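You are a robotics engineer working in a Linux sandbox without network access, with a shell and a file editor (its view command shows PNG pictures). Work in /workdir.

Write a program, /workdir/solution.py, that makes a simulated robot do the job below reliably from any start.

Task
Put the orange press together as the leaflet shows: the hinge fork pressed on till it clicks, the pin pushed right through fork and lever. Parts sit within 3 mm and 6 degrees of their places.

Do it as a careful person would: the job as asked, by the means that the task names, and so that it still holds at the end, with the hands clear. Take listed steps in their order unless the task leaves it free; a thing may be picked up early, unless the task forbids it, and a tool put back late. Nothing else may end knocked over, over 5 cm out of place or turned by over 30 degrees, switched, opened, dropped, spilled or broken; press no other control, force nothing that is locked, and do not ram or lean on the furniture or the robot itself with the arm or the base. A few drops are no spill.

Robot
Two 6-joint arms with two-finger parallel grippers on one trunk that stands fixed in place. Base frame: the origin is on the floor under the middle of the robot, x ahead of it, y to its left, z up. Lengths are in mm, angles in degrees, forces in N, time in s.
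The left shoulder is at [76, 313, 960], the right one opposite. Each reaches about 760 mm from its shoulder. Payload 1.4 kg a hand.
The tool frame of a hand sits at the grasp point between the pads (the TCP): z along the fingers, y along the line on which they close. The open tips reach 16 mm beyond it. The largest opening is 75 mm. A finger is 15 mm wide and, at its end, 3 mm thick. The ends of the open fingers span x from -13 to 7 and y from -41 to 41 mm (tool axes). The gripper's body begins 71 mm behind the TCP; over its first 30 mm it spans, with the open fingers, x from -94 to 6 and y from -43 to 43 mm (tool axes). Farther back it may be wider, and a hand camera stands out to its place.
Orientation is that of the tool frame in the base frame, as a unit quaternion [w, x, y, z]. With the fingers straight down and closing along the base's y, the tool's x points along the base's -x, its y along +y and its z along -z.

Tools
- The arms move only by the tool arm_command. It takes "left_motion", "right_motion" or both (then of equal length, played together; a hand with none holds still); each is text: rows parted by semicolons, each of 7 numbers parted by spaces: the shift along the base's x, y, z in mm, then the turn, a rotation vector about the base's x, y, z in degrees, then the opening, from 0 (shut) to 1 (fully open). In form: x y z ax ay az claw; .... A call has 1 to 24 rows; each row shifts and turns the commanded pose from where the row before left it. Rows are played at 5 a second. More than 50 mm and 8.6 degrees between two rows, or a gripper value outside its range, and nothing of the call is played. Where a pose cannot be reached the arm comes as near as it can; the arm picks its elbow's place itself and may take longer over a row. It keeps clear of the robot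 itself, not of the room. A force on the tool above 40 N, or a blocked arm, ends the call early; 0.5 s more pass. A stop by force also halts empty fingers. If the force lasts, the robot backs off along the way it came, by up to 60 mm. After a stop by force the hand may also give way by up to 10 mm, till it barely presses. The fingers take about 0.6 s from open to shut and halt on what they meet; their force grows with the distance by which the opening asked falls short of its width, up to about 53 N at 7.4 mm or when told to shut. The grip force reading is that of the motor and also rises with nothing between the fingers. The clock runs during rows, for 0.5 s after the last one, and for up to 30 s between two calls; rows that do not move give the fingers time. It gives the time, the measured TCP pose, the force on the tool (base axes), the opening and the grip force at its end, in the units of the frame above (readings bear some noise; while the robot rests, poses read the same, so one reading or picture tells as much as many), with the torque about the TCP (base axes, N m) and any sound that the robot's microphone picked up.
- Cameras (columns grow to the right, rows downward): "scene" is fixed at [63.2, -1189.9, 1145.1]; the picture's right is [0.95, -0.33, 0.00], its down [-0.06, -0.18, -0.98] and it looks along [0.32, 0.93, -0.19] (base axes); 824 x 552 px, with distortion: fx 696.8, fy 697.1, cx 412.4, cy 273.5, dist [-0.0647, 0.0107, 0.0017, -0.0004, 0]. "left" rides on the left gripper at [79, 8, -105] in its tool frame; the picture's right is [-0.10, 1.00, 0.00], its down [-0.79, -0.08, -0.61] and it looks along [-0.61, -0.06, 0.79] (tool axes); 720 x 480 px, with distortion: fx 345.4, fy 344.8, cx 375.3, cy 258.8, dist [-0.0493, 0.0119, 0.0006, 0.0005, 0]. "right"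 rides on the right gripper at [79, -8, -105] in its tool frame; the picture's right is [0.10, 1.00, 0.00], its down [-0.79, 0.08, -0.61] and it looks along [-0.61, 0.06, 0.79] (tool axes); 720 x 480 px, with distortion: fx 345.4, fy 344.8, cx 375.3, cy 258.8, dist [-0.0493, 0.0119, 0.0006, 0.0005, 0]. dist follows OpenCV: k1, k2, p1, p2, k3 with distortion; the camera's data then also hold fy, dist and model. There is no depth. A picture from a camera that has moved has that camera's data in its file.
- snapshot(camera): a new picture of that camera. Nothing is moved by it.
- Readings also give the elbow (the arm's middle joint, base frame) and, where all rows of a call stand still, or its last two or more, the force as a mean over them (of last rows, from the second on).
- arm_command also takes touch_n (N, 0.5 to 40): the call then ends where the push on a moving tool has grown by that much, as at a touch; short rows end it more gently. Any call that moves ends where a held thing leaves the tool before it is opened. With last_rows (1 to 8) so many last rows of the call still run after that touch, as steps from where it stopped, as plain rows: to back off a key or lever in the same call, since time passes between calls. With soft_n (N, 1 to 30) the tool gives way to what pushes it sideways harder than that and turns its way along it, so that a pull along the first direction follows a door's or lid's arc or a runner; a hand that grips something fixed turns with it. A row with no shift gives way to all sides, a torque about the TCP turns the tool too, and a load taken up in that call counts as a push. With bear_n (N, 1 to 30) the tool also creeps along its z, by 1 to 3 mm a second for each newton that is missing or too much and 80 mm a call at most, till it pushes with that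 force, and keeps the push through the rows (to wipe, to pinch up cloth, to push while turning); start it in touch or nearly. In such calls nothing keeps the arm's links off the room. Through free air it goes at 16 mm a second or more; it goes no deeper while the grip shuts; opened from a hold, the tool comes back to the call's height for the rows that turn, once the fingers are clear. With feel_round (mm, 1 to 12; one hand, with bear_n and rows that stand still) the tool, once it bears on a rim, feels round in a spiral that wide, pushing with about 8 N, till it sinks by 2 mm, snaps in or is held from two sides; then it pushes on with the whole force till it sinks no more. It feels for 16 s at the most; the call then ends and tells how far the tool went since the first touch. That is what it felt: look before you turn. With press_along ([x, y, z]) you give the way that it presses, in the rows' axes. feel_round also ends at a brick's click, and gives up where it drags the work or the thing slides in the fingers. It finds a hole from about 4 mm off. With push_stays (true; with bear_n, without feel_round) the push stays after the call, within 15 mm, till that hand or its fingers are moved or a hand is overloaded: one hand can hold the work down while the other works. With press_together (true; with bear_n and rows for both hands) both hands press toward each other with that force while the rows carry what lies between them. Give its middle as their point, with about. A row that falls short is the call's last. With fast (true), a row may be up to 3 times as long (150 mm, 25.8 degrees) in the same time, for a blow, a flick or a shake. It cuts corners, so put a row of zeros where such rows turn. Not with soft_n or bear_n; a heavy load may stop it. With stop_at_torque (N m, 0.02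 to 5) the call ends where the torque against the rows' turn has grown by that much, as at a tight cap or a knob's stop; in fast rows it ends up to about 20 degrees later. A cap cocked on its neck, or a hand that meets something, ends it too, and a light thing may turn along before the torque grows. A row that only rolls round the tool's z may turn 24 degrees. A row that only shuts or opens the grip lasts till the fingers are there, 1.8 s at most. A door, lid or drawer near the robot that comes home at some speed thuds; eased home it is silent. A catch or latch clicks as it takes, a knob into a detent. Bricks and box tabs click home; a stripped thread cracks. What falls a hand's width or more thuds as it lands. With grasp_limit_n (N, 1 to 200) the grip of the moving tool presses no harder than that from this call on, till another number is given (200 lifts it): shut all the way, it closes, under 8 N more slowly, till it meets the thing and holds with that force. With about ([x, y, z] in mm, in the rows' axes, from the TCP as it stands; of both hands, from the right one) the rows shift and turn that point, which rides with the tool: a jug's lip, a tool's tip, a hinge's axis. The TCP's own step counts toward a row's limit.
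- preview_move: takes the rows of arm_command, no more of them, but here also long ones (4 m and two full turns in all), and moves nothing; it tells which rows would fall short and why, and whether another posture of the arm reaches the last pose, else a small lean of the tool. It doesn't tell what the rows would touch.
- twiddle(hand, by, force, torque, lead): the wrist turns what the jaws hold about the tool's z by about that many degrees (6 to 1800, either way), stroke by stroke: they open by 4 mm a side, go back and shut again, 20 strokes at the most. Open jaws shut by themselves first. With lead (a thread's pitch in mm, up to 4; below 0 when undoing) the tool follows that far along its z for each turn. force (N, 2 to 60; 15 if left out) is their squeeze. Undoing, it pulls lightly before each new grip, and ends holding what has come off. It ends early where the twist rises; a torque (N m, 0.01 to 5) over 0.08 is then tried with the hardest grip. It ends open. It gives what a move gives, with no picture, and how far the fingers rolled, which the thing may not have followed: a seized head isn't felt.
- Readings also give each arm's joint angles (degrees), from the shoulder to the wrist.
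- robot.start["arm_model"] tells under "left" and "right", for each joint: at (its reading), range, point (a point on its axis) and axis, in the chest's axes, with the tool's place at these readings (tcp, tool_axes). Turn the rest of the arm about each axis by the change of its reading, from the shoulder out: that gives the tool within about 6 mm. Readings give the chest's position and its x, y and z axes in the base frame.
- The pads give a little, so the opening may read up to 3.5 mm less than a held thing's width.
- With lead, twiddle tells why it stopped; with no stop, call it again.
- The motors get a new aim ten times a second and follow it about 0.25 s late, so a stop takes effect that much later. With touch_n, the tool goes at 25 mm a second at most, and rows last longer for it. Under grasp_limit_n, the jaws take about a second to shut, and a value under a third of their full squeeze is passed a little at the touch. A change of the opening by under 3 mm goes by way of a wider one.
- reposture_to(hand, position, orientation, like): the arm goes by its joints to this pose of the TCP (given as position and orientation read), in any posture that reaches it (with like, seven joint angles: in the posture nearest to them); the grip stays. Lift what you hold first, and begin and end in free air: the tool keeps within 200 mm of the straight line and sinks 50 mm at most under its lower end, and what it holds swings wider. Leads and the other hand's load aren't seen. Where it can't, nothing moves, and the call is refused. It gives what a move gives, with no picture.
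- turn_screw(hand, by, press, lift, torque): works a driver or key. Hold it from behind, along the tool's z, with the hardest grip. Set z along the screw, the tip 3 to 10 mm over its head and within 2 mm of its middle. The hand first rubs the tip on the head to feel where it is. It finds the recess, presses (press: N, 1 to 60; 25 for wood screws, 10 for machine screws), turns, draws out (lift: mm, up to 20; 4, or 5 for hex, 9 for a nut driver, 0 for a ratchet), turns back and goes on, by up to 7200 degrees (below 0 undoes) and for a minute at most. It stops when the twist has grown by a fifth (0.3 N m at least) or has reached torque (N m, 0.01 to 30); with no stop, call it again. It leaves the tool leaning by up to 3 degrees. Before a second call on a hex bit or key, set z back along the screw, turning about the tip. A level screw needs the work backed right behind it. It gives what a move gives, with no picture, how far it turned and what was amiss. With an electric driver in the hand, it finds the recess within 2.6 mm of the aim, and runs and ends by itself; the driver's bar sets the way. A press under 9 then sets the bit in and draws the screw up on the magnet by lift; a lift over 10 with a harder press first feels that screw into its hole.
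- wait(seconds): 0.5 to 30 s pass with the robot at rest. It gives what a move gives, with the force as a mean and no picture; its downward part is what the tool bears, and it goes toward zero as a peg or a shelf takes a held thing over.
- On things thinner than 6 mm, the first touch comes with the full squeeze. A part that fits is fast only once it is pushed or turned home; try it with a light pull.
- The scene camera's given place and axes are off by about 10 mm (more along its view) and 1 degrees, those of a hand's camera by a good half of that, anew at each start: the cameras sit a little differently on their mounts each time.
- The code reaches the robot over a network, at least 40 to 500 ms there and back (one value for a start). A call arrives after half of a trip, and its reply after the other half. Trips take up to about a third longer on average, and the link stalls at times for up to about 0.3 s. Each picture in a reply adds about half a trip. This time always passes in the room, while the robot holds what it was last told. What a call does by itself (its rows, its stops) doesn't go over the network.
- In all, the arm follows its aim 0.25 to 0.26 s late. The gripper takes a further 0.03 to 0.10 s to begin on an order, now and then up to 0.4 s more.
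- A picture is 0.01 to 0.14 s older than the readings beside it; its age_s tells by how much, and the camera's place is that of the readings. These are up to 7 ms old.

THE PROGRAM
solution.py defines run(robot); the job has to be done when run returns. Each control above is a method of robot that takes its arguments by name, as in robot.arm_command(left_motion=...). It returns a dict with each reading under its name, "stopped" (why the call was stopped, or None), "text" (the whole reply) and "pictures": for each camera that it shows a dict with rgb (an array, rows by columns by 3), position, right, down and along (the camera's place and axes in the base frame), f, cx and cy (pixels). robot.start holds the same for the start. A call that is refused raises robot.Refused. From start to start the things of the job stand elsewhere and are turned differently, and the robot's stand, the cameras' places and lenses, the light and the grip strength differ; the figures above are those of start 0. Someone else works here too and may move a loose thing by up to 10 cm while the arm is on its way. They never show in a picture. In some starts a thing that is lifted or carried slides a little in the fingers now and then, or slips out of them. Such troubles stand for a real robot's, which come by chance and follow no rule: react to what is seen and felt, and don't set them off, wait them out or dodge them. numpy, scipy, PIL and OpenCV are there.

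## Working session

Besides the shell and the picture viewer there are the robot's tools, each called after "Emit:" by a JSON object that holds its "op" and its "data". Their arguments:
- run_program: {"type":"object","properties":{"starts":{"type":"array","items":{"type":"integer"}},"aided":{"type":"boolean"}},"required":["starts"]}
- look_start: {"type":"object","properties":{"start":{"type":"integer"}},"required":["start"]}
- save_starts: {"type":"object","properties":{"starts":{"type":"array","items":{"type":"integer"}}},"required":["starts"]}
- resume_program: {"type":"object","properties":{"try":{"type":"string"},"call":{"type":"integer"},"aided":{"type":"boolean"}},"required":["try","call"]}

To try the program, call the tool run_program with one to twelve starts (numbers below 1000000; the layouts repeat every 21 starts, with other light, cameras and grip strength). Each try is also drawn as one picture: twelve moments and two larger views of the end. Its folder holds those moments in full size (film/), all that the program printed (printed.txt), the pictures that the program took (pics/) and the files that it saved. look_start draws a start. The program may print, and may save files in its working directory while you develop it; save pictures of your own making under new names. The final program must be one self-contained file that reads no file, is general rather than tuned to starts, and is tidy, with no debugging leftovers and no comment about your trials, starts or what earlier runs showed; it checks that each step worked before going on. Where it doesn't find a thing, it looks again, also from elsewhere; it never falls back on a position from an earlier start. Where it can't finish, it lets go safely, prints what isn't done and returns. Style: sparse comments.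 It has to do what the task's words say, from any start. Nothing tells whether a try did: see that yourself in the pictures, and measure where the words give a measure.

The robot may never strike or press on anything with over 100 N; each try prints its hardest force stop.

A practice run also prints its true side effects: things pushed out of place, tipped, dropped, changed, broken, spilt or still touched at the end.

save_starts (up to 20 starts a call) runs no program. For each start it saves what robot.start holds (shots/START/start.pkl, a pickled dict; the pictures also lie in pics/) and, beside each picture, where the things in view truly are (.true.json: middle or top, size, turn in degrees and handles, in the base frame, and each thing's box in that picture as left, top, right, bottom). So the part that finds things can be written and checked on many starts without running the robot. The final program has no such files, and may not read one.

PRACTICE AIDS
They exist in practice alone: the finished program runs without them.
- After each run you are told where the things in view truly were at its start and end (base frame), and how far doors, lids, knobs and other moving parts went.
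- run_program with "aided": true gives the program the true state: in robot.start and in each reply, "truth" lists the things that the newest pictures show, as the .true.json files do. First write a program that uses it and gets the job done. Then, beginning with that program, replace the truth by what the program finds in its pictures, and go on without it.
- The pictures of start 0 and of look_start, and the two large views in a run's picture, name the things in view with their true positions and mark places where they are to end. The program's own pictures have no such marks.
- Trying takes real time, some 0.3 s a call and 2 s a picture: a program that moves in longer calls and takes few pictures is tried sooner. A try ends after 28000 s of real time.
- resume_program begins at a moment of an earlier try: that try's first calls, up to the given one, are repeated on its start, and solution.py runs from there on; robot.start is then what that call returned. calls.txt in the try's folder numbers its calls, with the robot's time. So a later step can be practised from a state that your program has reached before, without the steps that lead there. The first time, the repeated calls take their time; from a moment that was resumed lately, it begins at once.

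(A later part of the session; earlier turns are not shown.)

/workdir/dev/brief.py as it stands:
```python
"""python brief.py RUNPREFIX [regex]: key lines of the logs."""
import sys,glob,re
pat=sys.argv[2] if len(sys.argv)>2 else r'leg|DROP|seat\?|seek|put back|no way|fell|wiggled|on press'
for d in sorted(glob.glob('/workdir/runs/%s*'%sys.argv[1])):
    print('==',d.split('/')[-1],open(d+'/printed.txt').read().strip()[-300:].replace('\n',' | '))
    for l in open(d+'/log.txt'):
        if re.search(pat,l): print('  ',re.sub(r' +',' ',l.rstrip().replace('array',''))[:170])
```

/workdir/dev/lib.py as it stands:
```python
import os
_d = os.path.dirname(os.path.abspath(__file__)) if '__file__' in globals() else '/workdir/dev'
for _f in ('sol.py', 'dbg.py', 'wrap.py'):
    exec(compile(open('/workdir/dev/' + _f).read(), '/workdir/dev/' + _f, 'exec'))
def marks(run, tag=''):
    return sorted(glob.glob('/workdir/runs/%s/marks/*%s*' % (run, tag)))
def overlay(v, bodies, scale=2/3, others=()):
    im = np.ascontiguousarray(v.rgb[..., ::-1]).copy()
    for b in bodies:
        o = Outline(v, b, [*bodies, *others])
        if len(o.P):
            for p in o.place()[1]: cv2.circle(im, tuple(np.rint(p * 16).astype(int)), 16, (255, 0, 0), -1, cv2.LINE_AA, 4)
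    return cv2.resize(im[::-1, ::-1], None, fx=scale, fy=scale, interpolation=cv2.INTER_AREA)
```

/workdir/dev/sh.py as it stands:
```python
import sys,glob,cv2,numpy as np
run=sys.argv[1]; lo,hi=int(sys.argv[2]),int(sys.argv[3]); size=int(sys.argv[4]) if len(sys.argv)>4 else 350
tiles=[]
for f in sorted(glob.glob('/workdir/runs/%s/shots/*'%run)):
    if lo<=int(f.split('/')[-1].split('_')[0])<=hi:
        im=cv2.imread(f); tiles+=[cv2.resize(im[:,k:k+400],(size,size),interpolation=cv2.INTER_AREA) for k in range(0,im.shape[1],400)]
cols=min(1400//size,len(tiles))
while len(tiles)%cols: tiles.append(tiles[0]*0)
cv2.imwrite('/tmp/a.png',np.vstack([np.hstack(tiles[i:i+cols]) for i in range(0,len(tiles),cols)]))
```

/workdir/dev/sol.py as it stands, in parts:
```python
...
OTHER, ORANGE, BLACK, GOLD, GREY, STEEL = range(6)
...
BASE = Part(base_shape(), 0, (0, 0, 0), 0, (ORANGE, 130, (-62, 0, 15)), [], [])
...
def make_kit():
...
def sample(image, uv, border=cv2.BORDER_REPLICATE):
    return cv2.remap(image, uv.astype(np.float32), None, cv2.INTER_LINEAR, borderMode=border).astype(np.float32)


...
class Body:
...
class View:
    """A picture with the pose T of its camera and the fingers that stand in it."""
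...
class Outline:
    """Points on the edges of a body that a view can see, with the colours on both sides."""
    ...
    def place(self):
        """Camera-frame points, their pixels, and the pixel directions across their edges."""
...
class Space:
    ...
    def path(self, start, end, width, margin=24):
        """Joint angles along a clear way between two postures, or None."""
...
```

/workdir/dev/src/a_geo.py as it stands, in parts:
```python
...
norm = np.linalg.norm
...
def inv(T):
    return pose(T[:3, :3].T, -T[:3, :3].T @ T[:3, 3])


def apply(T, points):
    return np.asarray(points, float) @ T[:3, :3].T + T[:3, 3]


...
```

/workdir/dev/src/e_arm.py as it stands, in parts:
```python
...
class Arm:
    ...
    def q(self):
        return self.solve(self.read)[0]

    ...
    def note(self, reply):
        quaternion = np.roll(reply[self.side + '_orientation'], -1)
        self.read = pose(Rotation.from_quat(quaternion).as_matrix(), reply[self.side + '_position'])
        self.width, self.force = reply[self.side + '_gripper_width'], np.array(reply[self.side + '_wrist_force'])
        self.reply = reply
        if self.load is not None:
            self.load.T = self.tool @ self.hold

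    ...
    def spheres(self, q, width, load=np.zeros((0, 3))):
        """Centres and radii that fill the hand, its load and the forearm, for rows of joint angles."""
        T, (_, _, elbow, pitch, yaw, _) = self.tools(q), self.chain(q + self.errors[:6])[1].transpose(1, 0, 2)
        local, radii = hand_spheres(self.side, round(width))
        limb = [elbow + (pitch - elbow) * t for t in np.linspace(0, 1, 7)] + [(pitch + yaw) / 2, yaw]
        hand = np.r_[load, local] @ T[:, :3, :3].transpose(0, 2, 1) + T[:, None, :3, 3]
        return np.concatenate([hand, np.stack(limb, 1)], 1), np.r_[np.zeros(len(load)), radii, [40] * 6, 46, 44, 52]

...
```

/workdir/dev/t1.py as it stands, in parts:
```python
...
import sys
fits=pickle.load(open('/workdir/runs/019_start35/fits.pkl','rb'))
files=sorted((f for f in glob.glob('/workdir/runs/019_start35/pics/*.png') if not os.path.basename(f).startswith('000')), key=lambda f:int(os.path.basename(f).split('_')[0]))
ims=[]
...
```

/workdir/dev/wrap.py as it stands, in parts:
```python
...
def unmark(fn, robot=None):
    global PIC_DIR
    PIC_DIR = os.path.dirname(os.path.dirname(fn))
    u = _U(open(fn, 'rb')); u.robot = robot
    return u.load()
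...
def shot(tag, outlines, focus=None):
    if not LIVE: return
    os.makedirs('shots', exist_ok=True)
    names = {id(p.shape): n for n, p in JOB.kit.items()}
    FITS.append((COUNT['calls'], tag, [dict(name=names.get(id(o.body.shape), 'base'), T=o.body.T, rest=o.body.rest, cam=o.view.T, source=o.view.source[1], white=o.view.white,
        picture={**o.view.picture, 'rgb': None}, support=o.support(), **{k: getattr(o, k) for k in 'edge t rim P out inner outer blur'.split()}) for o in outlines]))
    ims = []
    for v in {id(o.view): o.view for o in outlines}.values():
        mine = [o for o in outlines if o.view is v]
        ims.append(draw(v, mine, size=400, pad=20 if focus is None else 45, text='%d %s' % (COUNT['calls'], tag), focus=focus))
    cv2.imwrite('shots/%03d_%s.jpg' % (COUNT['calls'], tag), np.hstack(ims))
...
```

View /tmp/a.png

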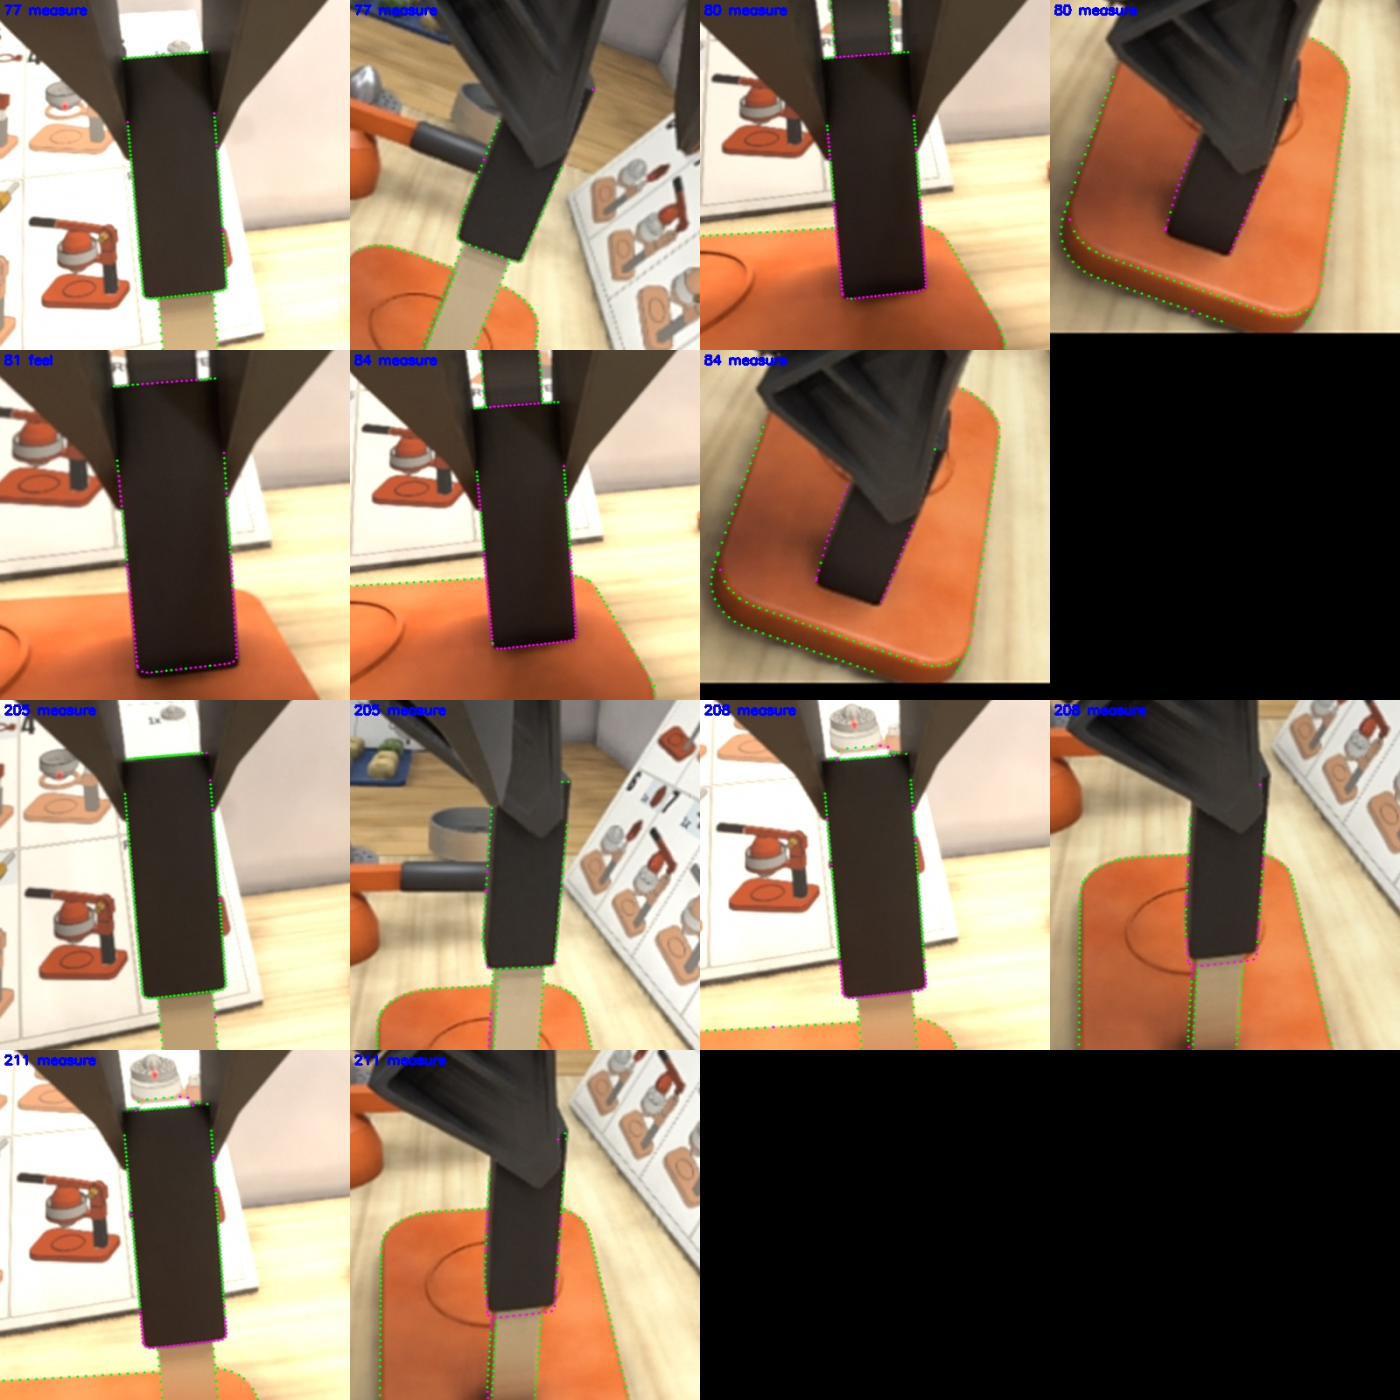

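```bash
cd /workdir/dev; cat > t2.py <<'E'
import pickle,sys,numpy as np
C=pickle.load(open('/workdir/runs/%s/calls.pkl'%sys.argv[1],'rb'))
for i in range(int(sys.argv[2]),min(int(sys.argv[3]),len(C))):
    k,kw,r=C[i]
    if k=='snapshot': continue
    side='left' if 'left_motion' in kw or kw.get('hand')=='left' else 'right'
    rows=kw.get(side+'_motion','')
    tot=np.sum([[float(x) for x in row.split()] for row in rows.split(';')],0)[:6].round(1) if rows else ''
    t=r['text']
    notes=[l for l in t.split('\n') if not any(l.startswith(p) for p in ('time','left_','right_','chest'))]
    print(i+1,k,side,len(rows.split(';')),tot,r[side+'_position'],r[side+'_joint angles'],r[side+'_wrist_force'],' '.join(notes)[:260])
E
python t2.py 019_start25 202 230
```

```text
203 arm_command left 14 [ 0.8  0.7 -3.   0.1  0.1  0.1] [561.9, -11.2, 931.8] [37.6, 45.1, 0.0, 63.2, 28.5, 117.6, 26.2] [0.5, -1.3, 0.2] left joints allow a turn about the tool's z of: [140.0, -90.0]
206 arm_command left 21 [   0.2   -2.7 -115.2   -0.2   -0.2   -0.3] [562.1, -11.5, 879.9] [37.6, 47.0, 0.0, 72.1, 17.0, 117.5, 26.3] [-1.4, 1.0, 1.0] left hand out of reach, approached as far as the arm can: row 11 (row 11: the arm would meet the other arm; short by 4.0 mm and 0.0 degrees) left joints allow a turn about the tool's z of: [0.0, -90.0]
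209 arm_command left 2 [ 0.1 -0.4 -5.1 -0.3  0.8  0.5] [561.8, -11.8, 880.0] [37.6, 47.0, 0.0, 72.1, 17.1, 117.5, 26.3] [0.1, 0.9, 0.2] left hand out of reach, approached as far as the arm can: row 1 (row 1: the arm would meet the other arm; short by 5.0 mm and 1.0 degrees) left joints allow a turn about the tool's z of: [0.0, -90.0]
212 arm_command left 3 [ 0.   0.1 -8.4 -0.1  0.  -0.1] [561.8, -11.7, 879.9] [37.6, 47.0, 0.0, 72.1, 17.1, 117.5, 26.3] [-0.1, 0.0, 0.3] left hand out of reach, approached as far as the arm can: row 1 (row 1: the arm would meet the other arm; short by 4.0 mm and 0.0 degrees) left joints allow a turn about the tool's z of: [0.0, -90.0]
215 arm_command left 3 [  0.   -0.1 -10.3   0.   -0.    0.1] [561.8, -11.7, 879.8] [37.6, 47.0, 0.0, 72.1, 17.0, 117.5, 26.3] [-0.1, 0.2, -0.5] left hand out of reach, approached as far as the arm can: row 1 (row 1: the arm would meet the other arm; short by 5.0 mm and 0.0 degrees) left joints allow a turn about the tool's z of: [0.0, -90.0]
218 arm_command left 4 [ -0.   -0.2 -16.    0.1  -0.2  -0.2] [561.8, -11.7, 879.7] [37.6, 47.0, 0.0, 72.1, 17.0, 117.5, 26.3] [-0.1, 0.2, 1.1] left hand out of reach, approached as far as the arm can: row 1 (row 1: the arm would meet the other arm; short by 6.0 mm and 0.0 degrees) left joints allow a turn about the tool's z of: [0.0, -90.0]
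221 arm_command left 9 [-2.3  0.8 95.4  0.5 -0.1 -0.1] [560.4, -12.1, 965.9] [37.7, 44.6, 0.0, 56.2, 35.9, 117.4, 26.1] [0.5, -0.8, -1.3] left joints allow a turn about the tool's z of: [140.0, -90.0]
222 arm_command left 3 [0. 0. 0. 0. 0. 0.] [561.4, -11.9, 967.7] [37.7, 44.5, 0.0, 56.2, 35.6, 117.4, 26.0] [0.1, -0.7, 0.5] left joints allow a turn about the tool's z of: [140.0, -90.0]
223 arm_command left 19 [-1.600e+00  2.000e-01  1.433e+02  4.000e-01  1.000e-01 -3.000e-01] [559.5, -11.6, 1048.6] [37.8, 56.1, 0.0, 15.6, 64.0, 117.5, 25.9] [-1.2, 1.5, 0.7] left hand out of reach, approached as far as the arm can: row 10 (row 10: the arm can't take that pose from this posture; short by 6.0 mm and 0.0 degrees) left joints allow a turn about the tool's z of: [0.0, -90.0]
```

```bash
cd /workdir/dev; python brief.py 019_start34 'leg|DROP|seek|put back|no way|fell|entered|on press|UNSURE|anchor|search|home [-0-9]' | cut -c1-120; python brief.py 019_start40 'leg|DROP|seek|put back|no way|fell|entered|on press|UNSURE|anchor|search|home [-0-9]' | cut -c1-120; grep -h anchor ../runs/019*/log.txt; grep -c reposture ../runs/019*/calls.txt
```

```text
== 019_start34 done | cpu 154 missing []
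   [45 112s] leg sleeve right hops 1 cost 2.6 grasp [ 0. 3.7 58. ] [ 1. -0. 0.] [-0. -0.6 -0.8] 0.0 0.0
   [89 188s] entered 0 -10.3 [0. 0.8 0. ] 0.2 [1.5 0.8 0.7]
   [96 197s] home 0.1 [ 0.2 -0.3 0. ] 0.6
   [101 203s] leg ring right hops 2 cost 13.2 grasp [-106.2 -34.7 17.5] [0.5 0.9 0. ] [ 0.4 -0.2 -0.9] 0.8 0.0
   [123 239s] leg ring right hops 1 cost 2.8 grasp [ 0. -3.7 32. ] [-1. -0. -0.] [ 0. 0.6 -0.8] 0.0 0.0
   [174 315s] entered 0 -6.1 [0.2 0.2 0. ] 0.2 [ 1.7 0.8 -0.3]
   [177 318s] home 0.3 [ 0.1 -0.1 0. ] 0.2
   [182 324s] leg funnel left hops 1 cost 0.5 grasp [20.9 40.4 59.7] [0.5 0.9 0. ] [ 0.4 -0.2 -0.9] 0.0 0.0
   [215 376s] entered 0 -7.4 [ 0.7 -0.1 0. ] 0.2 [-0.4 0.2 -1. ]
   [218 379s] home 0.1 [ 0.4 -1.3 0. ] 0.3
   [223 386s] leg strainer left hops 1 cost 0.9 grasp [-3.2 3.8 37.5] [0.8 0.6 0. ] [ 0.3 -0.4 -0.9] 0.0 0.0
   [258 448s] entered 0 0.0 [-1.7 -4.1 0. ] 1.5 [ 1.3 -0.1 1.7]
   [288 491s] entered 0 -8.2 [ 1.1 -0.5 0. ] 0.2 [ 0.6 0.4 -1.3]
   [291 494s] home 0.8 [ 0.2 -1.4 0. ] 0.6
   [296 501s] leg fork right hops 2 cost 7.8 grasp [ 1. 0. 33.] [0. 1. 0.] [ 0. 0. -1.] 0.0 0.0
   [324 549s] leg fork right hops 1 cost 3.0 grasp [ 3. -3.1 26.2] [-1. -0. -0.] [ 0. 0.6 -0.8] 0.0 0.0
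   [372 626s] entered 0 -2.2 [ 0.5 -0.5 0. ] 1.0 [-0.2 0. 2. ]
   [375 630s] entered 4 -2.2 [ 0.4 -0.2 0. ] 1.3 [-2.6 -2.1 0.2]
   [378 634s] entered 7 -17.5 [-0.2 0.1 0. ] 0.8 [-1.6 -1.7 -1.5]
   [381 637s] home -0.3 [-0.1 -0.2 0. ] 0.8
   [384 641s] home -0.5 [-0.1 -0.3 0. ] 0.8
   [387 646s] home -1.7 [-0.5 -0. 0. ] 0.7
   [396 662s] leg lever right hops 1 cost 5.5 grasp [-53. 0. 57.8] [ 0. -1. 0.] [-0.9 0. -0.5] 0.0 0.0
   [441 738s] entered 0 -0.6 [-0.4 -1.9 0. ] 0.6 [ 2.9 0.8 -2.5]
   [444 743s] entered 4 -1.4 [ 0.2 -3.9 0. ] 1.6 [ 2.5 1.2 -1.9]
   [469 778s] entered 0 -8.9 [-1.9 0.8 0. ] 0.4 [ 4.1 1.1 -2.3]
   [472 781s] home -0.6 [-0.7 -0.7 0. ] 1.1
   [481 795s] leg pin right hops 1 cost 3.1 grasp [ 0. -17.5 9. ] [-1. 0. 0.] [ 0. 0.5 -0.9] 0.0 0.8
   [537 880s] entered 0 -2.7 [-1.2 0. 2.9] 1.2 [-2.3 -0.3 -0.9]
   [547 892s] entered 0 -8.4 [-0.1 0. 0.9] 0.2 [-1. -0.8 0. ]
   [550 896s] home -1.7 [0.2 0. 1.2] 0.8
== 019_start40 done | cpu 214 missing []
   [46 116s] leg sleeve right hops 1 cost 2.2 grasp [-2.6 0. 58.6] [0. 1. 0.] [ 0.5 0. -0.9] 0.0 0.0
   [68 162s] entered 0 -8.0 [-0.2 0.4 0. ] 0.2 [0.8 0.2 0.7]
   [75 170s] home 0.3 [ 0.3 -0.2 0. ] 0.3
   [80 176s] leg ring right hops 1 cost 2.2 grasp [ 0. -1.5 32.9] [-1. -0. -0.] [ 0. 0.3 -0.9] 0.0 0.0
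   [118 240s] entered 0 -7.6 [-0.4 0.4 0. ] 0.2 [ 1.5 1.5 -1.4]
   [121 244s] home 0.5 [-0.2 0.3 0. ] 0.3
   [126 250s] leg funnel left hops 1 cost 2.5 grasp [-11.8 44. 58.6] [-0.2 1. 0. ] [ 0.8 0.1 -0.6] 0.0 0.0
   [172 320s] entered 0 -4.5 [ 0.5 -0.6 0. ] 0.3 [-0.6 -0.2 -1. ]
   [175 324s] home 0.1 [ 0.3 -1. 0. ] 0.2
   [179 328s] leg strainer left hops 1 cost 2.4 grasp [-3.1 8.5 35.9] [0.9 0.3 0. ] [ 0.3 -0.7 -0.6] 0.0 0.0
   [217 396s] entered 0 -9.4 [-0.7 -0.4 0. ] 0.4 [ 0.6 -0.2 -0.2]
   [220 399s] home 0.9 [-1.1 -1. 0. ] 0.3
   [225 406s] leg fork right hops 2 cost 7.3 grasp [ 0.3 0. 33.1] [0. 1. 0.] [ 0.2 0. -1. ] 0.0 0.0
   [245 445s] leg fork right hops 1 cost 2.4 grasp [ 3. -1.1 27. ] [-1. -0. -0.] [ 0. 0.3 -0.9] 0.0 0.0
   [256 465s] DROPPED fork [ 494.7 -259.5 858.1]
   [258 468s] anchor [0.1 0. 0. 0. 0.1 0. ]
   [260 469s] seek fork 0.92 (([ 462.7, -284.4, 756.7]), ([-0., 1., -0.]))
   [260 469s] leg fork right hops 2 cost 9.8 grasp [ 3. 4.6 25. ] [-1. -0. -0.] [ 0. -0.6 -0.8] 0.0 0.0
   [284 513s] leg fork right hops 1 cost 2.5 grasp [ 3. -1.1 27. ] [-1. -0. -0.] [ 0. 0.3 -0.9] 0.0 0.0
   [328 584s] entered 0 -9.0 [-0.3 0.6 0. ] 0.3 [ 2.2 -0.6 -0.8]
   [331 586s] home -0.8 [-0.4 0.4 0. ] 0.2
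   [340 603s] leg lever left hops 2 cost 9.1 grasp [-58.9 0. 61.2] [ 0. -1. 0.] [-0.2 0. -1. ] 0.0 0.0
   [361 646s] leg lever right hops 1 cost 4.8 grasp [-138.7 -3.3 61.9] [-0. -0.9 -0.5] [-0.5 0.4 -0.7] 0.8 0.8
   [372 666s] search 0.57 [ 1. 1.3 -1.7 0.2 0.3 -0.2]
   [434 772s] entered 0 -0.6 [ 0.2 -1.6 0. ] 1.2 [ 1.3 0.2 -0.2]
   [437 776s] entered 4 -0.7 [-0.1 -3.1 0. ] 0.6 [0.8 1.3 0.3]
   [490 855s] entered 0 -2.4 [-1.6 3.2 0. ] 0.4 [ 1.7 0.5 -1.5]
   [515 890s] entered 0 -0.6 [-0.9 -3.6 0. ] 0.7 [ 1.3 0.9 -0.6]
   [571 977s] entered 0 -6.6 [-0.7 3. 0. ] 0.6 [ 0.4 0.1 -2.8]
   [574 980s] home 10.2 [-0.9 1.5 0. ] 1.5
   [577 984s] home -2.0 [0.7 1.5 0. ] 0.9
   [582 992s] leg lever right hops 1 cost 3.0 grasp [-140.5 -3.5 62.4] [-0. -0.9 -0.5] [-0.3 0.5 -0.8] 0.8 0.8
   [596 1014s] home 1.9 [1.3 1.7 0. ] 1.0
   [598 1016s] home 1.4 [1.3 1.3 0. ] 1.1
   [600 1018s] home -3.5 [ 1.8 -0.7 0. ] 2.3
   [604 1021s] home 4.2 [0.4 1.7 0. ] 4.2
   [609 1029s] home 4.1 [0.2 2.2 0. ] 4.5
   [613 1035s] leg lever right hops 1 cost 2.8 grasp [-140.5 -3.5 62.4] [-0. -0.9 -0.5] [-0.3 0.5 -0.8] 0.8 0.8
   [626 1052s] home 2.5 [0.8 1.7 0. ] 0.9
   [628 1054s] home 1.8 [0.9 1.4 0. ] 1.6
   [630 1056s] home 0.8 [0.6 1.2 0. ] 1.6
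   [639 1074s] leg pin right hops 2 cost 7.2 grasp [ 0. -14.5 7.5] [1. 0. 0.] [ 0. 0. -1.] 0.0 0.0
   [662 1119s] leg pin right hops 1 cost 2.5 grasp [ 0. -17.5 9. ] [-1. 0. 0.] [ 0. 0.5 -0.9] 0.0 0.8
   [673 1141s] DROPPED pin [ 357.6 -178.7 788.4]
   [675 1146s] anchor [-0. 0. -0. -0. -0. -0.]
   [677 1147s] seek pin 0.63 (([ 362.1, -170.1, 748.9]), ([0., 0., 1.]))
   [679 1151s] seek pin 0.74 (([ 361.9, -169.7, 748.9]), ([-0., -0., 1.]))
   [679 1151s] leg pin right hops 1 cost 2.5 grasp [ 0. -17.5 9. ] [-1. 0. 0.] [ 0. 0.5 -0.9] 0.0 0.8
   [714 1206s] entered 0 -6.2 [0.1 0. 0.4] 0.8 [-0.9 0.4 -0.3]
   [717 1210s] home 10.7 [-0.4 0. 0.7] 2.8
   [720 1214s] home 10.6 [-0.3 0. 1. ] 3.7
   [723 1219s] home 10.6 [-0.4 0. 1.2] 4.0
   [726 1224s] home 10.0 [-0.5 0. 1.7] 4.4
   [729 1229s] home -2.7 [-0.5 0. 3.4] 4.8
   [734 1238s] leg pin right hops 1 cost 2.0 grasp [ 0. -19.3 8.4] [-1. 0. 0.] [ 0. 0.6 -0.8] 0.0 0.8
   [737 1250s] search 0.17 [ 1.1 -0.4 2.6 -0.2 0. -0.4]
   [742 1262s] on press pin 2 0.43
   [742 1262s] on press pin 1 0.82
   [742 1262s] on press pin 0 0.82
[338 585s] anchor [ 0.  -0.   0.3 -0.1 -0.1  0. ]
[446 755s] anchor [ 0.1  0.   0.  -0.   0.  -0. ]
[258 468s] anchor [0.1 0.  0.  0.  0.1 0. ]
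[675 1146s] anchor [-0.  0. -0. -0. -0. -0.]
../runs/019_start21/calls.txt:0
../runs/019_start24/calls.txt:0
../runs/019_start25/calls.txt:0
../runs/019_start34/calls.txt:0
../runs/019_start35/calls.txt:2
../runs/019_start40/calls.txt:2
```

```bash
cd /workdir/dev; grep -A22 '^\[376 ' ../runs/019_start21/log.txt | cut -c1-230 | sed 's/array//; s/ \+/ /g' | head -24; python sh.py 019_start21 376 393 350
```

```text
[376 673s] measure 0.99/91 0.29/68 0.97/135 0.86/168 0.99/4 0.69/35 0.66/289 0.68/52 0.97/172 0.41/33 0.81/136 0.91/202 0.00/0 0.85/85 0.71/217 0.82/35 [ 0.3 0.1 -0.1] [-0. 0. 0.]
[376 673s] entered 4 -8.7 [0.5 0. 0. ] 1.4 [-2. -0.1 -0.9]
[377 677s] home by reading 5 None (9.572227154482334, ([-0.7, 0. , 0.4]), 2.6213247844946364) [-6. -0.7 -0.2] 
[379 677s] measure 0.99/83 0.27/70 0.92/159 0.91/218 1.00/3 0.83/55 0.69/307 0.69/54 0.97/173 0.43/33 0.86/133 0.92/201 0.00/0 0.85/78 0.70/213 0.75/27 [-0.8 0.7 0.4] [ 0. -0.2 0. ]
[379 677s] home 10.6 [ 0.2 0. -0.1] 2.2
[380 682s] home by reading 12 None (7.592341300695296, ([0.1, 0. , 0.2]), 3.448485048178681) [-12.4 -3.6 0.7] 
[382 682s] measure 0.99/81 0.27/68 0.93/160 0.94/223 1.00/3 0.85/58 0.70/307 0.71/54 0.97/174 0.45/34 0.86/135 0.91/203 0.00/0 0.88/74 0.71/211 0.79/27 [-1.8 0.4 -0.9] [-1.5 -0.1 -1.2]
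[382 682s] home 9.6 [0.3 0. 0.2] 3.1
[383 688s] home by reading 20 None (1.8842468551909093, ([0.7, 0. , 0.3]), 3.9397350699953972) [-11.7 -4.4 0.9] 
[385 688s] measure 0.97/80 0.27/70 0.93/168 0.93/222 0.99/3 0.85/72 0.70/306 0.72/53 0.97/176 0.45/35 0.86/136 0.91/201 0.85/1 0.85/70 0.72/201 0.80/25 [-2.5 0. -2.3] [-2.5 0.2 -2.2]
[385 688s] home 4.9 [0.3 0. 0.9] 3.2
[386 694s] home by reading 30 None (-4.493120069546862, ([0.3, 0. , 0.7]), 4.548565367028178) [-8.8 -0.8 2.6] 
[388 694s] measure 0.77/75 0.27/71 0.94/174 0.94/224 0.96/5 0.88/81 0.70/312 0.86/42 0.96/182 0.40/37 0.89/131 0.90/197 0.82/1 0.87/66 0.77/190 0.76/26 [-3.8 0.2 -2.4] [-3.3 0.2 -2.8]
[388 694s] home 0.1 [0.1 0. 2.5] 4.3
[393 703s] measure 0.98/59 0.26/50 0.84/119 0.92/199 0.93/4 0.84/96 0.62/331 0.46/67 0.94/171 0.43/34 0.81/123 0.90/200 0.00/0 0.84/88 0.71/217 0.36/67 [ 7.2 -1.8 2. ] [5.5 0.2 4.6]
[393 703s] seat? pin 4.9 [-0.5 0. 5.8] 5.5
[393 703s] leg pin right hops 1 cost 3.0 grasp [ 0. -19.3 8.4] [-1. 0. 0.] [ 0. 0.6 -0.8] 0.0 0.8
[396 714s] respot pin 0.71 [ 1.6 -0.2 2.5 -0.1 -3. 0.4]
[396 714s] take miss [-32.2 -0.3 -45.6 -0.4 2.8 -0.2]
[400 719s] respot pin 0.68 [ 0.9 0. -1.1 0.4 -1. -0.3]
[400 719s] take miss [-2.7 -2.2 -1.4 0.1 1.2 -0.4]
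[404 724s] respot pin 0.67 [ 0.6 -0.5 -0.5 -0.2 0.7 -1.3]
[404 724s] take miss [-1.1 0.2 -2.5 -1. -0.9 -0.9]
[408 729s] respot pin 0.70 [ 0. 0.1 0. -0.1 -0.3 0.4]
```

View /tmp/a.png

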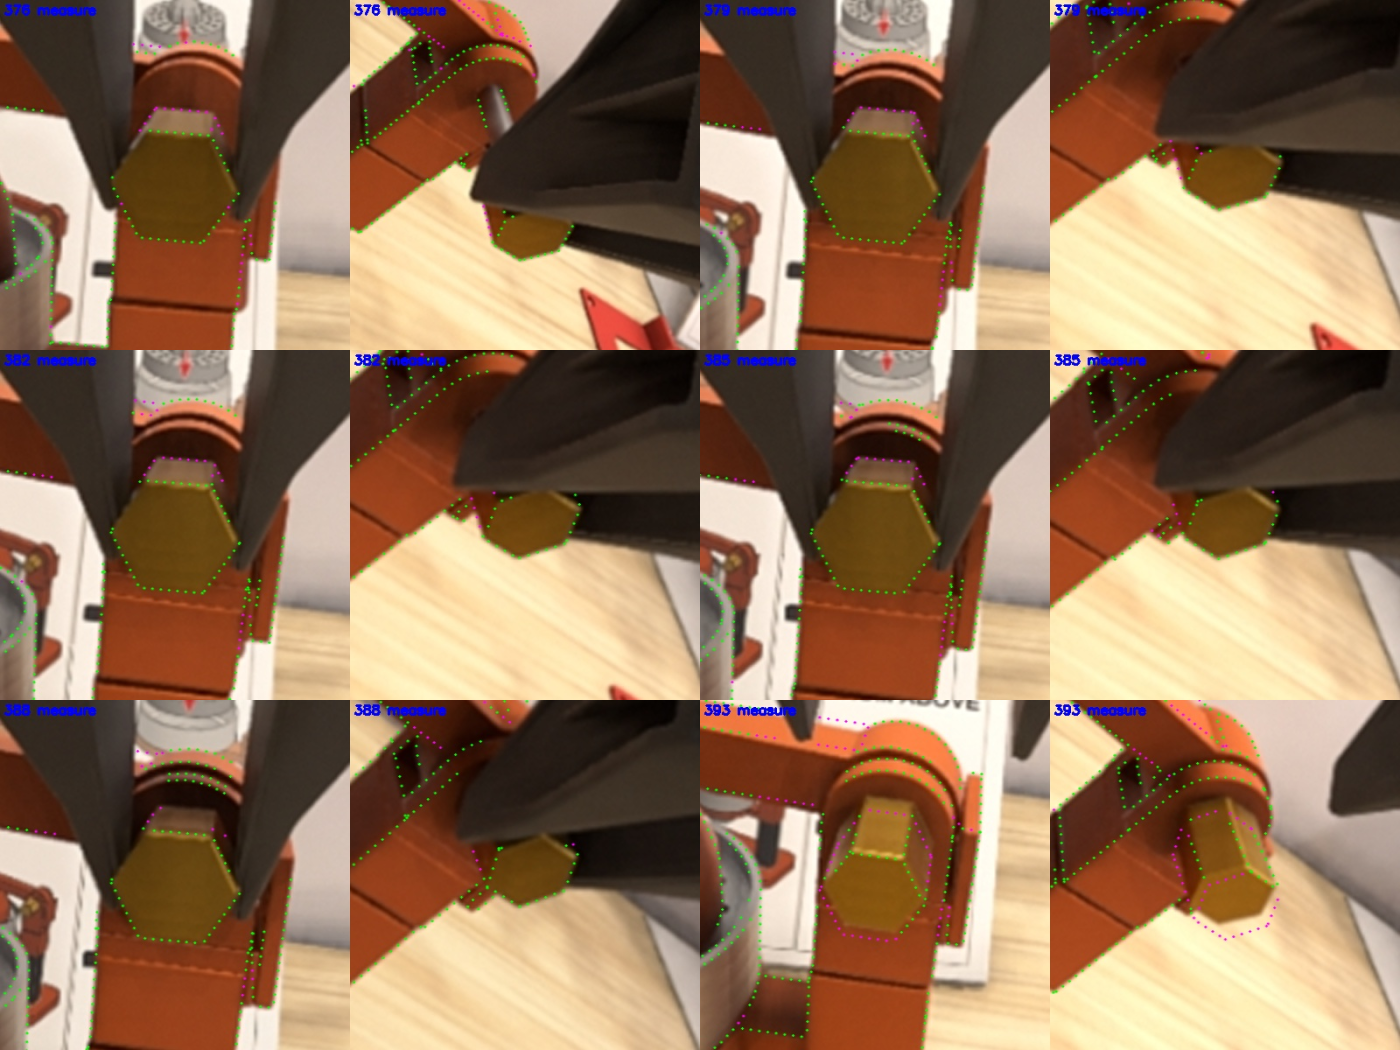

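```bash
cd /workdir/dev; cat > t3.py <<'E'
exec(open('lib.py').read())
kit=make_kit(); shapes={n:p.shape for n,p in kit.items()}; shapes['base']=BASE.shape
rows=[]
for run in sorted(glob.glob('/workdir/runs/019*')):
    fits=pickle.load(open(run+'/fits.pkl','rb'))
    files=sorted((f for f in glob.glob(run+'/pics/*.png') if not os.path.basename(f).startswith('000')), key=lambda f:int(os.path.basename(f).split('_')[0]))
    for c,tag,os_ in fits[::2]:
        if run.endswith('35') and c>130: break
        views={}
        for o in os_:
            if len(o['P'])<10 or (o['support']<.6 and o['name']!='sleeve') or o['support']<.25: continue
            if o['source'] not in views:
                views[o['source']]=View({**o['picture'],'rgb':cv2.imread(files[o['source']])[...,::-1].copy()},o['cam'],o['white'])
            v=views[o['source']]
            O=Outline.__new__(Outline); O.__dict__.update(view=v,body=Body(shapes[o['name']],o['T']),**{k:o[k] for k in 'edge t rim P out inner outer blur'.split()})
            _,uv,ac=O.place()
            img=v.image/v.white.astype(np.float32)+2
            bright=np.percentile(img[::8,::8,0],80)
            for side,col in ((-4,O.inner),(4,O.outer)):
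                p=sample(img.astype(np.float32),(uv+side*ac)[None])[0]
                rows.append(np.c_[p,np.full(len(p),bright),col,np.full(len(p),int(run[-2:]))])
R=np.vstack(rows); np.save('/tmp/col.npy',R)
im=np.zeros((800,1200,3),np.uint8)
for k,(col,bgr) in enumerate(((0,(120,120,120)),(ORANGE,(0,100,255)),(BLACK,(0,255,0)))):
    r=R[R[:,4]==col]; r=r[::max(len(r)//20000,1)]
    for j,y in enumerate((r[:,1]/r[:,0],r[:,2]/r[:,0])):
        x=np.clip(r[:,0]/r[:,3]*600,0,599).astype(int)+600*j; y=np.clip(799-y*700,0,799).astype(int)
        im[y,x]=bgr
for t in np.arange(0,1.15,.1):
    cv2.putText(im,'%.1f'%t,(0,int(799-t*700)),0,.4,(255,255,255)); 
    for j in (0,600): cv2.putText(im,'%.1f'%t,(int(t*600)+j,795),0,.4,(255,255,255))
cv2.imwrite('/tmp/a.png',im)
print(np.percentile(R[:,3],[0,1,10,50,90,100]))
E
python t3.py
```

```text
[165. 176. 198. 234. 256. 257.]
```

View /tmp/a.png

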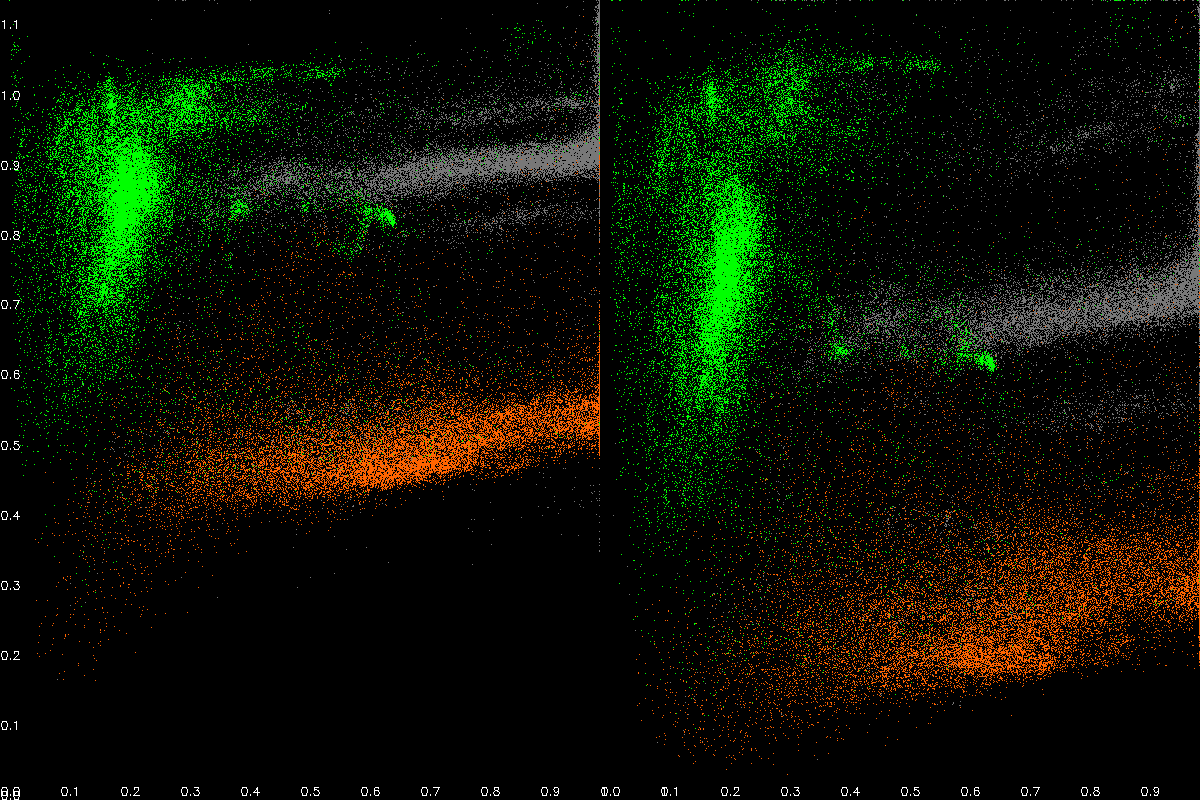

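```bash
cd /workdir/dev; cat > t4.py <<'E'
import pickle,sys,glob,re
for d in sorted(glob.glob('/workdir/runs/%s*'%sys.argv[1])):
    try: C=pickle.load(open(d+'/calls.pkl','rb'))
    except Exception: continue
    for i,(k,kw,r) in enumerate(C):
        t=r.get('text','')
        m=re.search(r'out of reach.*',t)
        if m or r.get('stopped'): print(d[-11:],i+1,k,r.get('stopped') and r['stopped'][:90],m and m.group(0)[48:170])
E
python t4.py 01[5-9] | cut -c1-200 | head -50; grep -l preview ../runs/*/calls.txt | head; grep -rn "preview" *.py | head -5
```

```text
/015_start7 176 arm_command None row 15 (row 15: the arm would meet the other arm; short by 3.0 mm and 0.0 degrees)
/016_start8 584 arm_command stopped in row 6 (right hand): the force on the tool changed by as much as was asked; the  None
/017_start5 74 arm_command None row 8 (row 8: joint 4 at its end (1 is at the shoulder); short by 8.0 mm and 2.0 degrees)
/017_start5 75 arm_command None row 1 (row 1: joint 4 at its end (1 is at the shoulder); short by 10.0 mm and 0.0 degrees)
/017_start5 76 arm_command None row 1 (row 1: joint 4 at its end (1 is at the shoulder); short by 10.0 mm and 0.0 degrees)
/017_start5 78 arm_command None row 1 (row 1: joint 4 at its end (1 is at the shoulder); short by 9.0 mm and 0.0 degrees)
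/017_start5 79 arm_command None row 1 (row 1: joint 4 at its end (1 is at the shoulder); short by 8.0 mm and 0.0 degrees)
/017_start5 81 arm_command None row 1 (row 1: joint 4 at its end (1 is at the shoulder); short by 10.0 mm and 0.0 degrees)
/017_start5 82 arm_command None row 1 (row 1: joint 4 at its end (1 is at the shoulder); short by 9.0 mm and 0.0 degrees)
/017_start5 84 arm_command None row 1 (row 1: joint 4 at its end (1 is at the shoulder); short by 9.0 mm and 0.0 degrees)
/017_start5 85 arm_command None row 1 (row 1: joint 4 at its end (1 is at the shoulder); short by 11.0 mm and 0.0 degrees)
/017_start5 87 arm_command None row 1 (row 1: joint 4 at its end (1 is at the shoulder); short by 10.0 mm and 0.0 degrees)
/017_start5 88 arm_command None row 1 (row 1: joint 4 at its end (1 is at the shoulder); short by 10.0 mm and 0.0 degrees)
/017_start5 90 arm_command None row 1 (row 1: joint 4 at its end (1 is at the shoulder); short by 11.0 mm and 0.0 degrees)
/017_start5 91 arm_command None row 1 (row 1: joint 4 at its end (1 is at the shoulder); short by 10.0 mm and 0.0 degrees)
/017_start5 93 arm_command None row 1 (row 1: joint 4 at its end (1 is at the shoulder); short by 8.0 mm and 0.0 degrees)
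/017_start5 94 arm_command None row 1 (row 1: joint 4 at its end (1 is at the shoulder); short by 11.0 mm and 0.0 degrees)
/017_start5 96 arm_command None row 1 (row 1: joint 4 at its end (1 is at the shoulder); short by 9.0 mm and 0.0 degrees)
/017_start5 97 arm_command None row 1 (row 1: joint 4 at its end (1 is at the shoulder); short by 10.0 mm and 0.0 degrees)
/017_start5 99 arm_command None row 1 (row 1: joint 4 at its end (1 is at the shoulder); short by 10.0 mm and 0.0 degrees)
/017_start5 100 arm_command None row 1 (row 1: joint 4 at its end (1 is at the shoulder); short by 8.0 mm and 0.0 degrees)
/017_start5 102 arm_command None row 1 (row 1: joint 4 at its end (1 is at the shoulder); short by 12.0 mm and 0.0 degrees)
/017_start5 103 arm_command None row 1 (row 1: joint 4 at its end (1 is at the shoulder); short by 9.0 mm and 1.0 degrees)
/017_start5 105 arm_command None row 1 (row 1: joint 4 at its end (1 is at the shoulder); short by 9.0 mm and 0.0 degrees)
/017_start5 106 arm_command None row 1 (row 1: joint 4 at its end (1 is at the shoulder); short by 10.0 mm and 0.0 degrees)
/017_start5 108 arm_command None row 1 (row 1: joint 4 at its end (1 is at the shoulder); short by 10.0 mm and 0.0 degrees)
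/017_start5 109 arm_command None row 1 (row 1: joint 4 at its end (1 is at the shoulder); short by 10.0 mm and 0.0 degrees)
/017_start5 111 arm_command None row 1 (row 1: joint 4 at its end (1 is at the shoulder); short by 11.0 mm and 0.0 degrees)
/017_start5 112 arm_command None row 1 (row 1: joint 4 at its end (1 is at the shoulder); short by 10.0 mm and 0.0 degrees)
/017_start5 114 arm_command None row 1 (row 1: joint 4 at its end (1 is at the shoulder); short by 9.0 mm and 0.0 degrees)
/017_start5 115 arm_command None row 1 (row 1: joint 4 at its end (1 is at the shoulder); short by 9.0 mm and 0.0 degrees)
/017_start5 117 arm_command None row 1 (row 1: joint 4 at its end (1 is at the shoulder); short by 10.0 mm and 0.0 degrees)
/017_start5 118 arm_command None row 1 (row 1: joint 4 at its end (1 is at the shoulder); short by 9.0 mm and 1.0 degrees)
/017_start5 120 arm_command None row 1 (row 1: joint 4 at its end (1 is at the shoulder); short by 11.0 mm and 0.0 degrees)
/017_start5 121 arm_command None row 1 (row 1: joint 4 at its end (1 is at the shoulder); short by 9.0 mm and 1.0 degrees)
/017_start5 123 arm_command None row 1 (row 1: joint 4 at its end (1 is at the shoulder); short by 10.0 mm and 0.0 degrees)
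/017_start5 124 arm_command None row 1 (row 1: joint 4 at its end (1 is at the shoulder); short by 10.0 mm and 0.0 degrees)
/017_start5 126 arm_command None row 1 (row 1: joint 4 at its end (1 is at the shoulder); short by 10.0 mm and 0.0 degrees)
/017_start5 127 arm_command None row 1 (row 1: joint 4 at its end (1 is at the shoulder); short by 10.0 mm and 1.0 degrees)
/017_start5 129 arm_command None row 1 (row 1: joint 4 at its end (1 is at the shoulder); short by 11.0 mm and 0.0 degrees)
/017_start5 130 arm_command None row 1 (row 1: joint 4 at its end (1 is at the shoulder); short by 11.0 mm and 0.0 degrees)
/017_start5 132 arm_command None row 1 (row 1: joint 4 at its end (1 is at the shoulder); short by 11.0 mm and 0.0 degrees)
/017_start5 133 arm_command None row 1 (row 1: joint 4 at its end (1 is at the shoulder); short by 10.0 mm and 0.0 degrees)
/017_start5 135 arm_command None row 1 (row 1: joint 4 at its end (1 is at the shoulder); short by 9.0 mm and 0.0 degrees)
/017_start5 136 arm_command None row 1 (row 1: joint 4 at its end (1 is at the shoulder); short by 12.0 mm and 0.0 degrees)
/017_start5 138 arm_command None row 1 (row 1: joint 4 at its end (1 is at the shoulder); short by 10.0 mm and 0.0 degrees)
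/017_start5 139 arm_command None row 1 (row 1: joint 4 at its end (1 is at the shoulder); short by 10.0 mm and 0.0 degrees)
/017_start5 141 arm_command None row 1 (row 1: joint 4 at its end (1 is at the shoulder); short by 10.0 mm and 0.0 degrees)
/017_start5 142 arm_command None row 1 (row 1: joint 4 at its end (1 is at the shoulder); short by 11.0 mm and 0.0 degrees)
/017_start5 144 arm_command None row 1 (row 1: joint 4 at its end (1 is at the shoulder); short by 10.0 mm and 0.0 degrees)
../runs/004_start1/calls.txt
e1.py:10:    print(robot.preview_move(left_motion='400 0 0 0 0 0 1'))
```

```bash
cd /workdir/dev; cat > t5.py <<'E'
exec(open('lib.py').read())
import re
for run,n in (('019_start25',209),('015_start7',176)):
    C=pickle.load(open('/workdir/runs/%s/calls.pkl'%run,'rb'))
    job=unmark(marks(run,'survey')[0]); job=job[0]
    r=C[n-1][2]
    S=[]
    for a in job.arms:
        a.load=None; a.note(r); a.errors=a.errors*0; a.bias=np.eye(4)
        S.append(a.spheres(a.q[None],a.width))
    (c1,r1),(c2,r2)=S
    D=norm(c1[0][:,None]-c2[0][None],axis=2)-r1[:,None]-r2
    i,j=np.unravel_index(D.argmin(),D.shape)
    print(run,D.min(),apply(inv(job.arms[0].tool),c1[0][i]),r1[i],apply(inv(job.arms[1].tool),c2[0][j]),r2[j])
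# least distance seen without complaint
for d in sorted(glob.glob('/workdir/runs/019*')):
    C=pickle.load(open(d+'/calls.pkl','rb')); job=unmark(glob.glob(d+'/marks/*survey*')[0])[0]; out=[]
    for k,kw,r in C[::3]:
        if k!='arm_command' or 'out of reach' in r['text']: continue
        S=[]
        for a in job.arms:
            a.load=None; a.note(r); a.errors=a.errors*0; a.bias=np.eye(4); c,rr=a.spheres(a.q[None],a.width); S.append((c[0][rr>0],rr[rr>0]))
        (c1,r1),(c2,r2)=S
        out.append((norm(c1[:,None]-c2[None],axis=2)-r1[:,None]-r2).min())
    print(d[-11:],np.sort(np.unique(np.round(out)))[:6])
E
python t5.py; grep -A3 preview ../runs/004_start1/printed.txt | head -5; head -c 1500 ../runs/004_start1/printed.txt
```

```text
019_start25 13.408899315658232 [ -79.4  -17.5 -166.3] 52.0 [-89.8  50.1 -61.4] 0.0
015_start7 13.76615269729507 [-78.  28. -87.] 21.0 [ -80.7   14.8 -166.4] 52.0
019_start21 [27. 28. 29. 30. 34. 37.]
019_start24 [45. 46. 47. 48. 49. 50.]
019_start25 [31. 32. 33. 34. 35. 37.]
019_start34 [36. 37. 38. 39. 40. 41.]
019_start35 [31. 32. 34. 37. 40. 45.]
019_start40 [41. 42. 43. 44. 45. 46.]
right t 1.6 cmd [ 280. -330. 1000.] err [ 0.  -1.6 -2.9] [-0.3  0.6 -0.1] F [-0.8, 0.8, -1.1] w 74.8 None []
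time_s: 1.6
left_position: [316.8, 108.2, 968.0]
left_orientation: [0.002, 0.0, 1.0, 0.0]
left_wrist_force: [0.6, 0.2, -0.9]
left_ft_torque: [0.01, -0.02, 0.0]
left_gripper_width: 75.0
left_grip_force: 0.0
left_joint angles: [32.6, 18.5, 0.0, 85.8, 75.6, 90.1, 32.6]
left_elbow: [146.1, 243.6, 1211.3]
right_position: [280.0, -331.6, 997.1]
right_orientation: [-0.005, 0.001, 1.0, -0.003]
right_wrist_force: [-0.8, 0.8, -1.1]
right_ft_torque: [-0.04, -0.03, -0.02]
right_gripper_width: 74.8
right_grip_force: 0.0
right_joint angles: [-6.5, -0.8, 0.0, 101.7, 79.7, 90.5, -6.4]
right_elbow: [77.1, -304.7, 1223.8]
right joints allow a turn about the tool's z of: [130.0, -120.0]
chest position: [0.1, -0.0, 960.1]
chest axes: [[1.0, 0.0, 0.0], [0.0, 1.0, 0.0], [0.0, 0.0, 1.0]]
dict_keys(['stopped', 'text', 'time_s', 'left_position', 'left_orientation', 'left_wrist_force', 'left_ft_torque', 'left_gripper_width', 'left_grip_force', 'left_joint angles', 'left_elbow', 'right_position', 'right_orientation', 'right_wrist_force', 'right_ft_torque', 'right_gripper_width', 'right_grip_force', 'right_joint angles', 'right_elbow', "right joints allow a turn about the tool's z of", 'chest position', 'chest axes', 'pictures'])
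left t 3.2 cmd [ 480.   26. 1010.] err [-0.7  1.9  1.3] [-0.3  0.1  0.3] F [-2.5, 1.4, -1.0] w 75.0 None []
left t 4.4 cmd [ 560.  100. 1000.] err [ 1.2  1.5 -1.8] [0.2 
```

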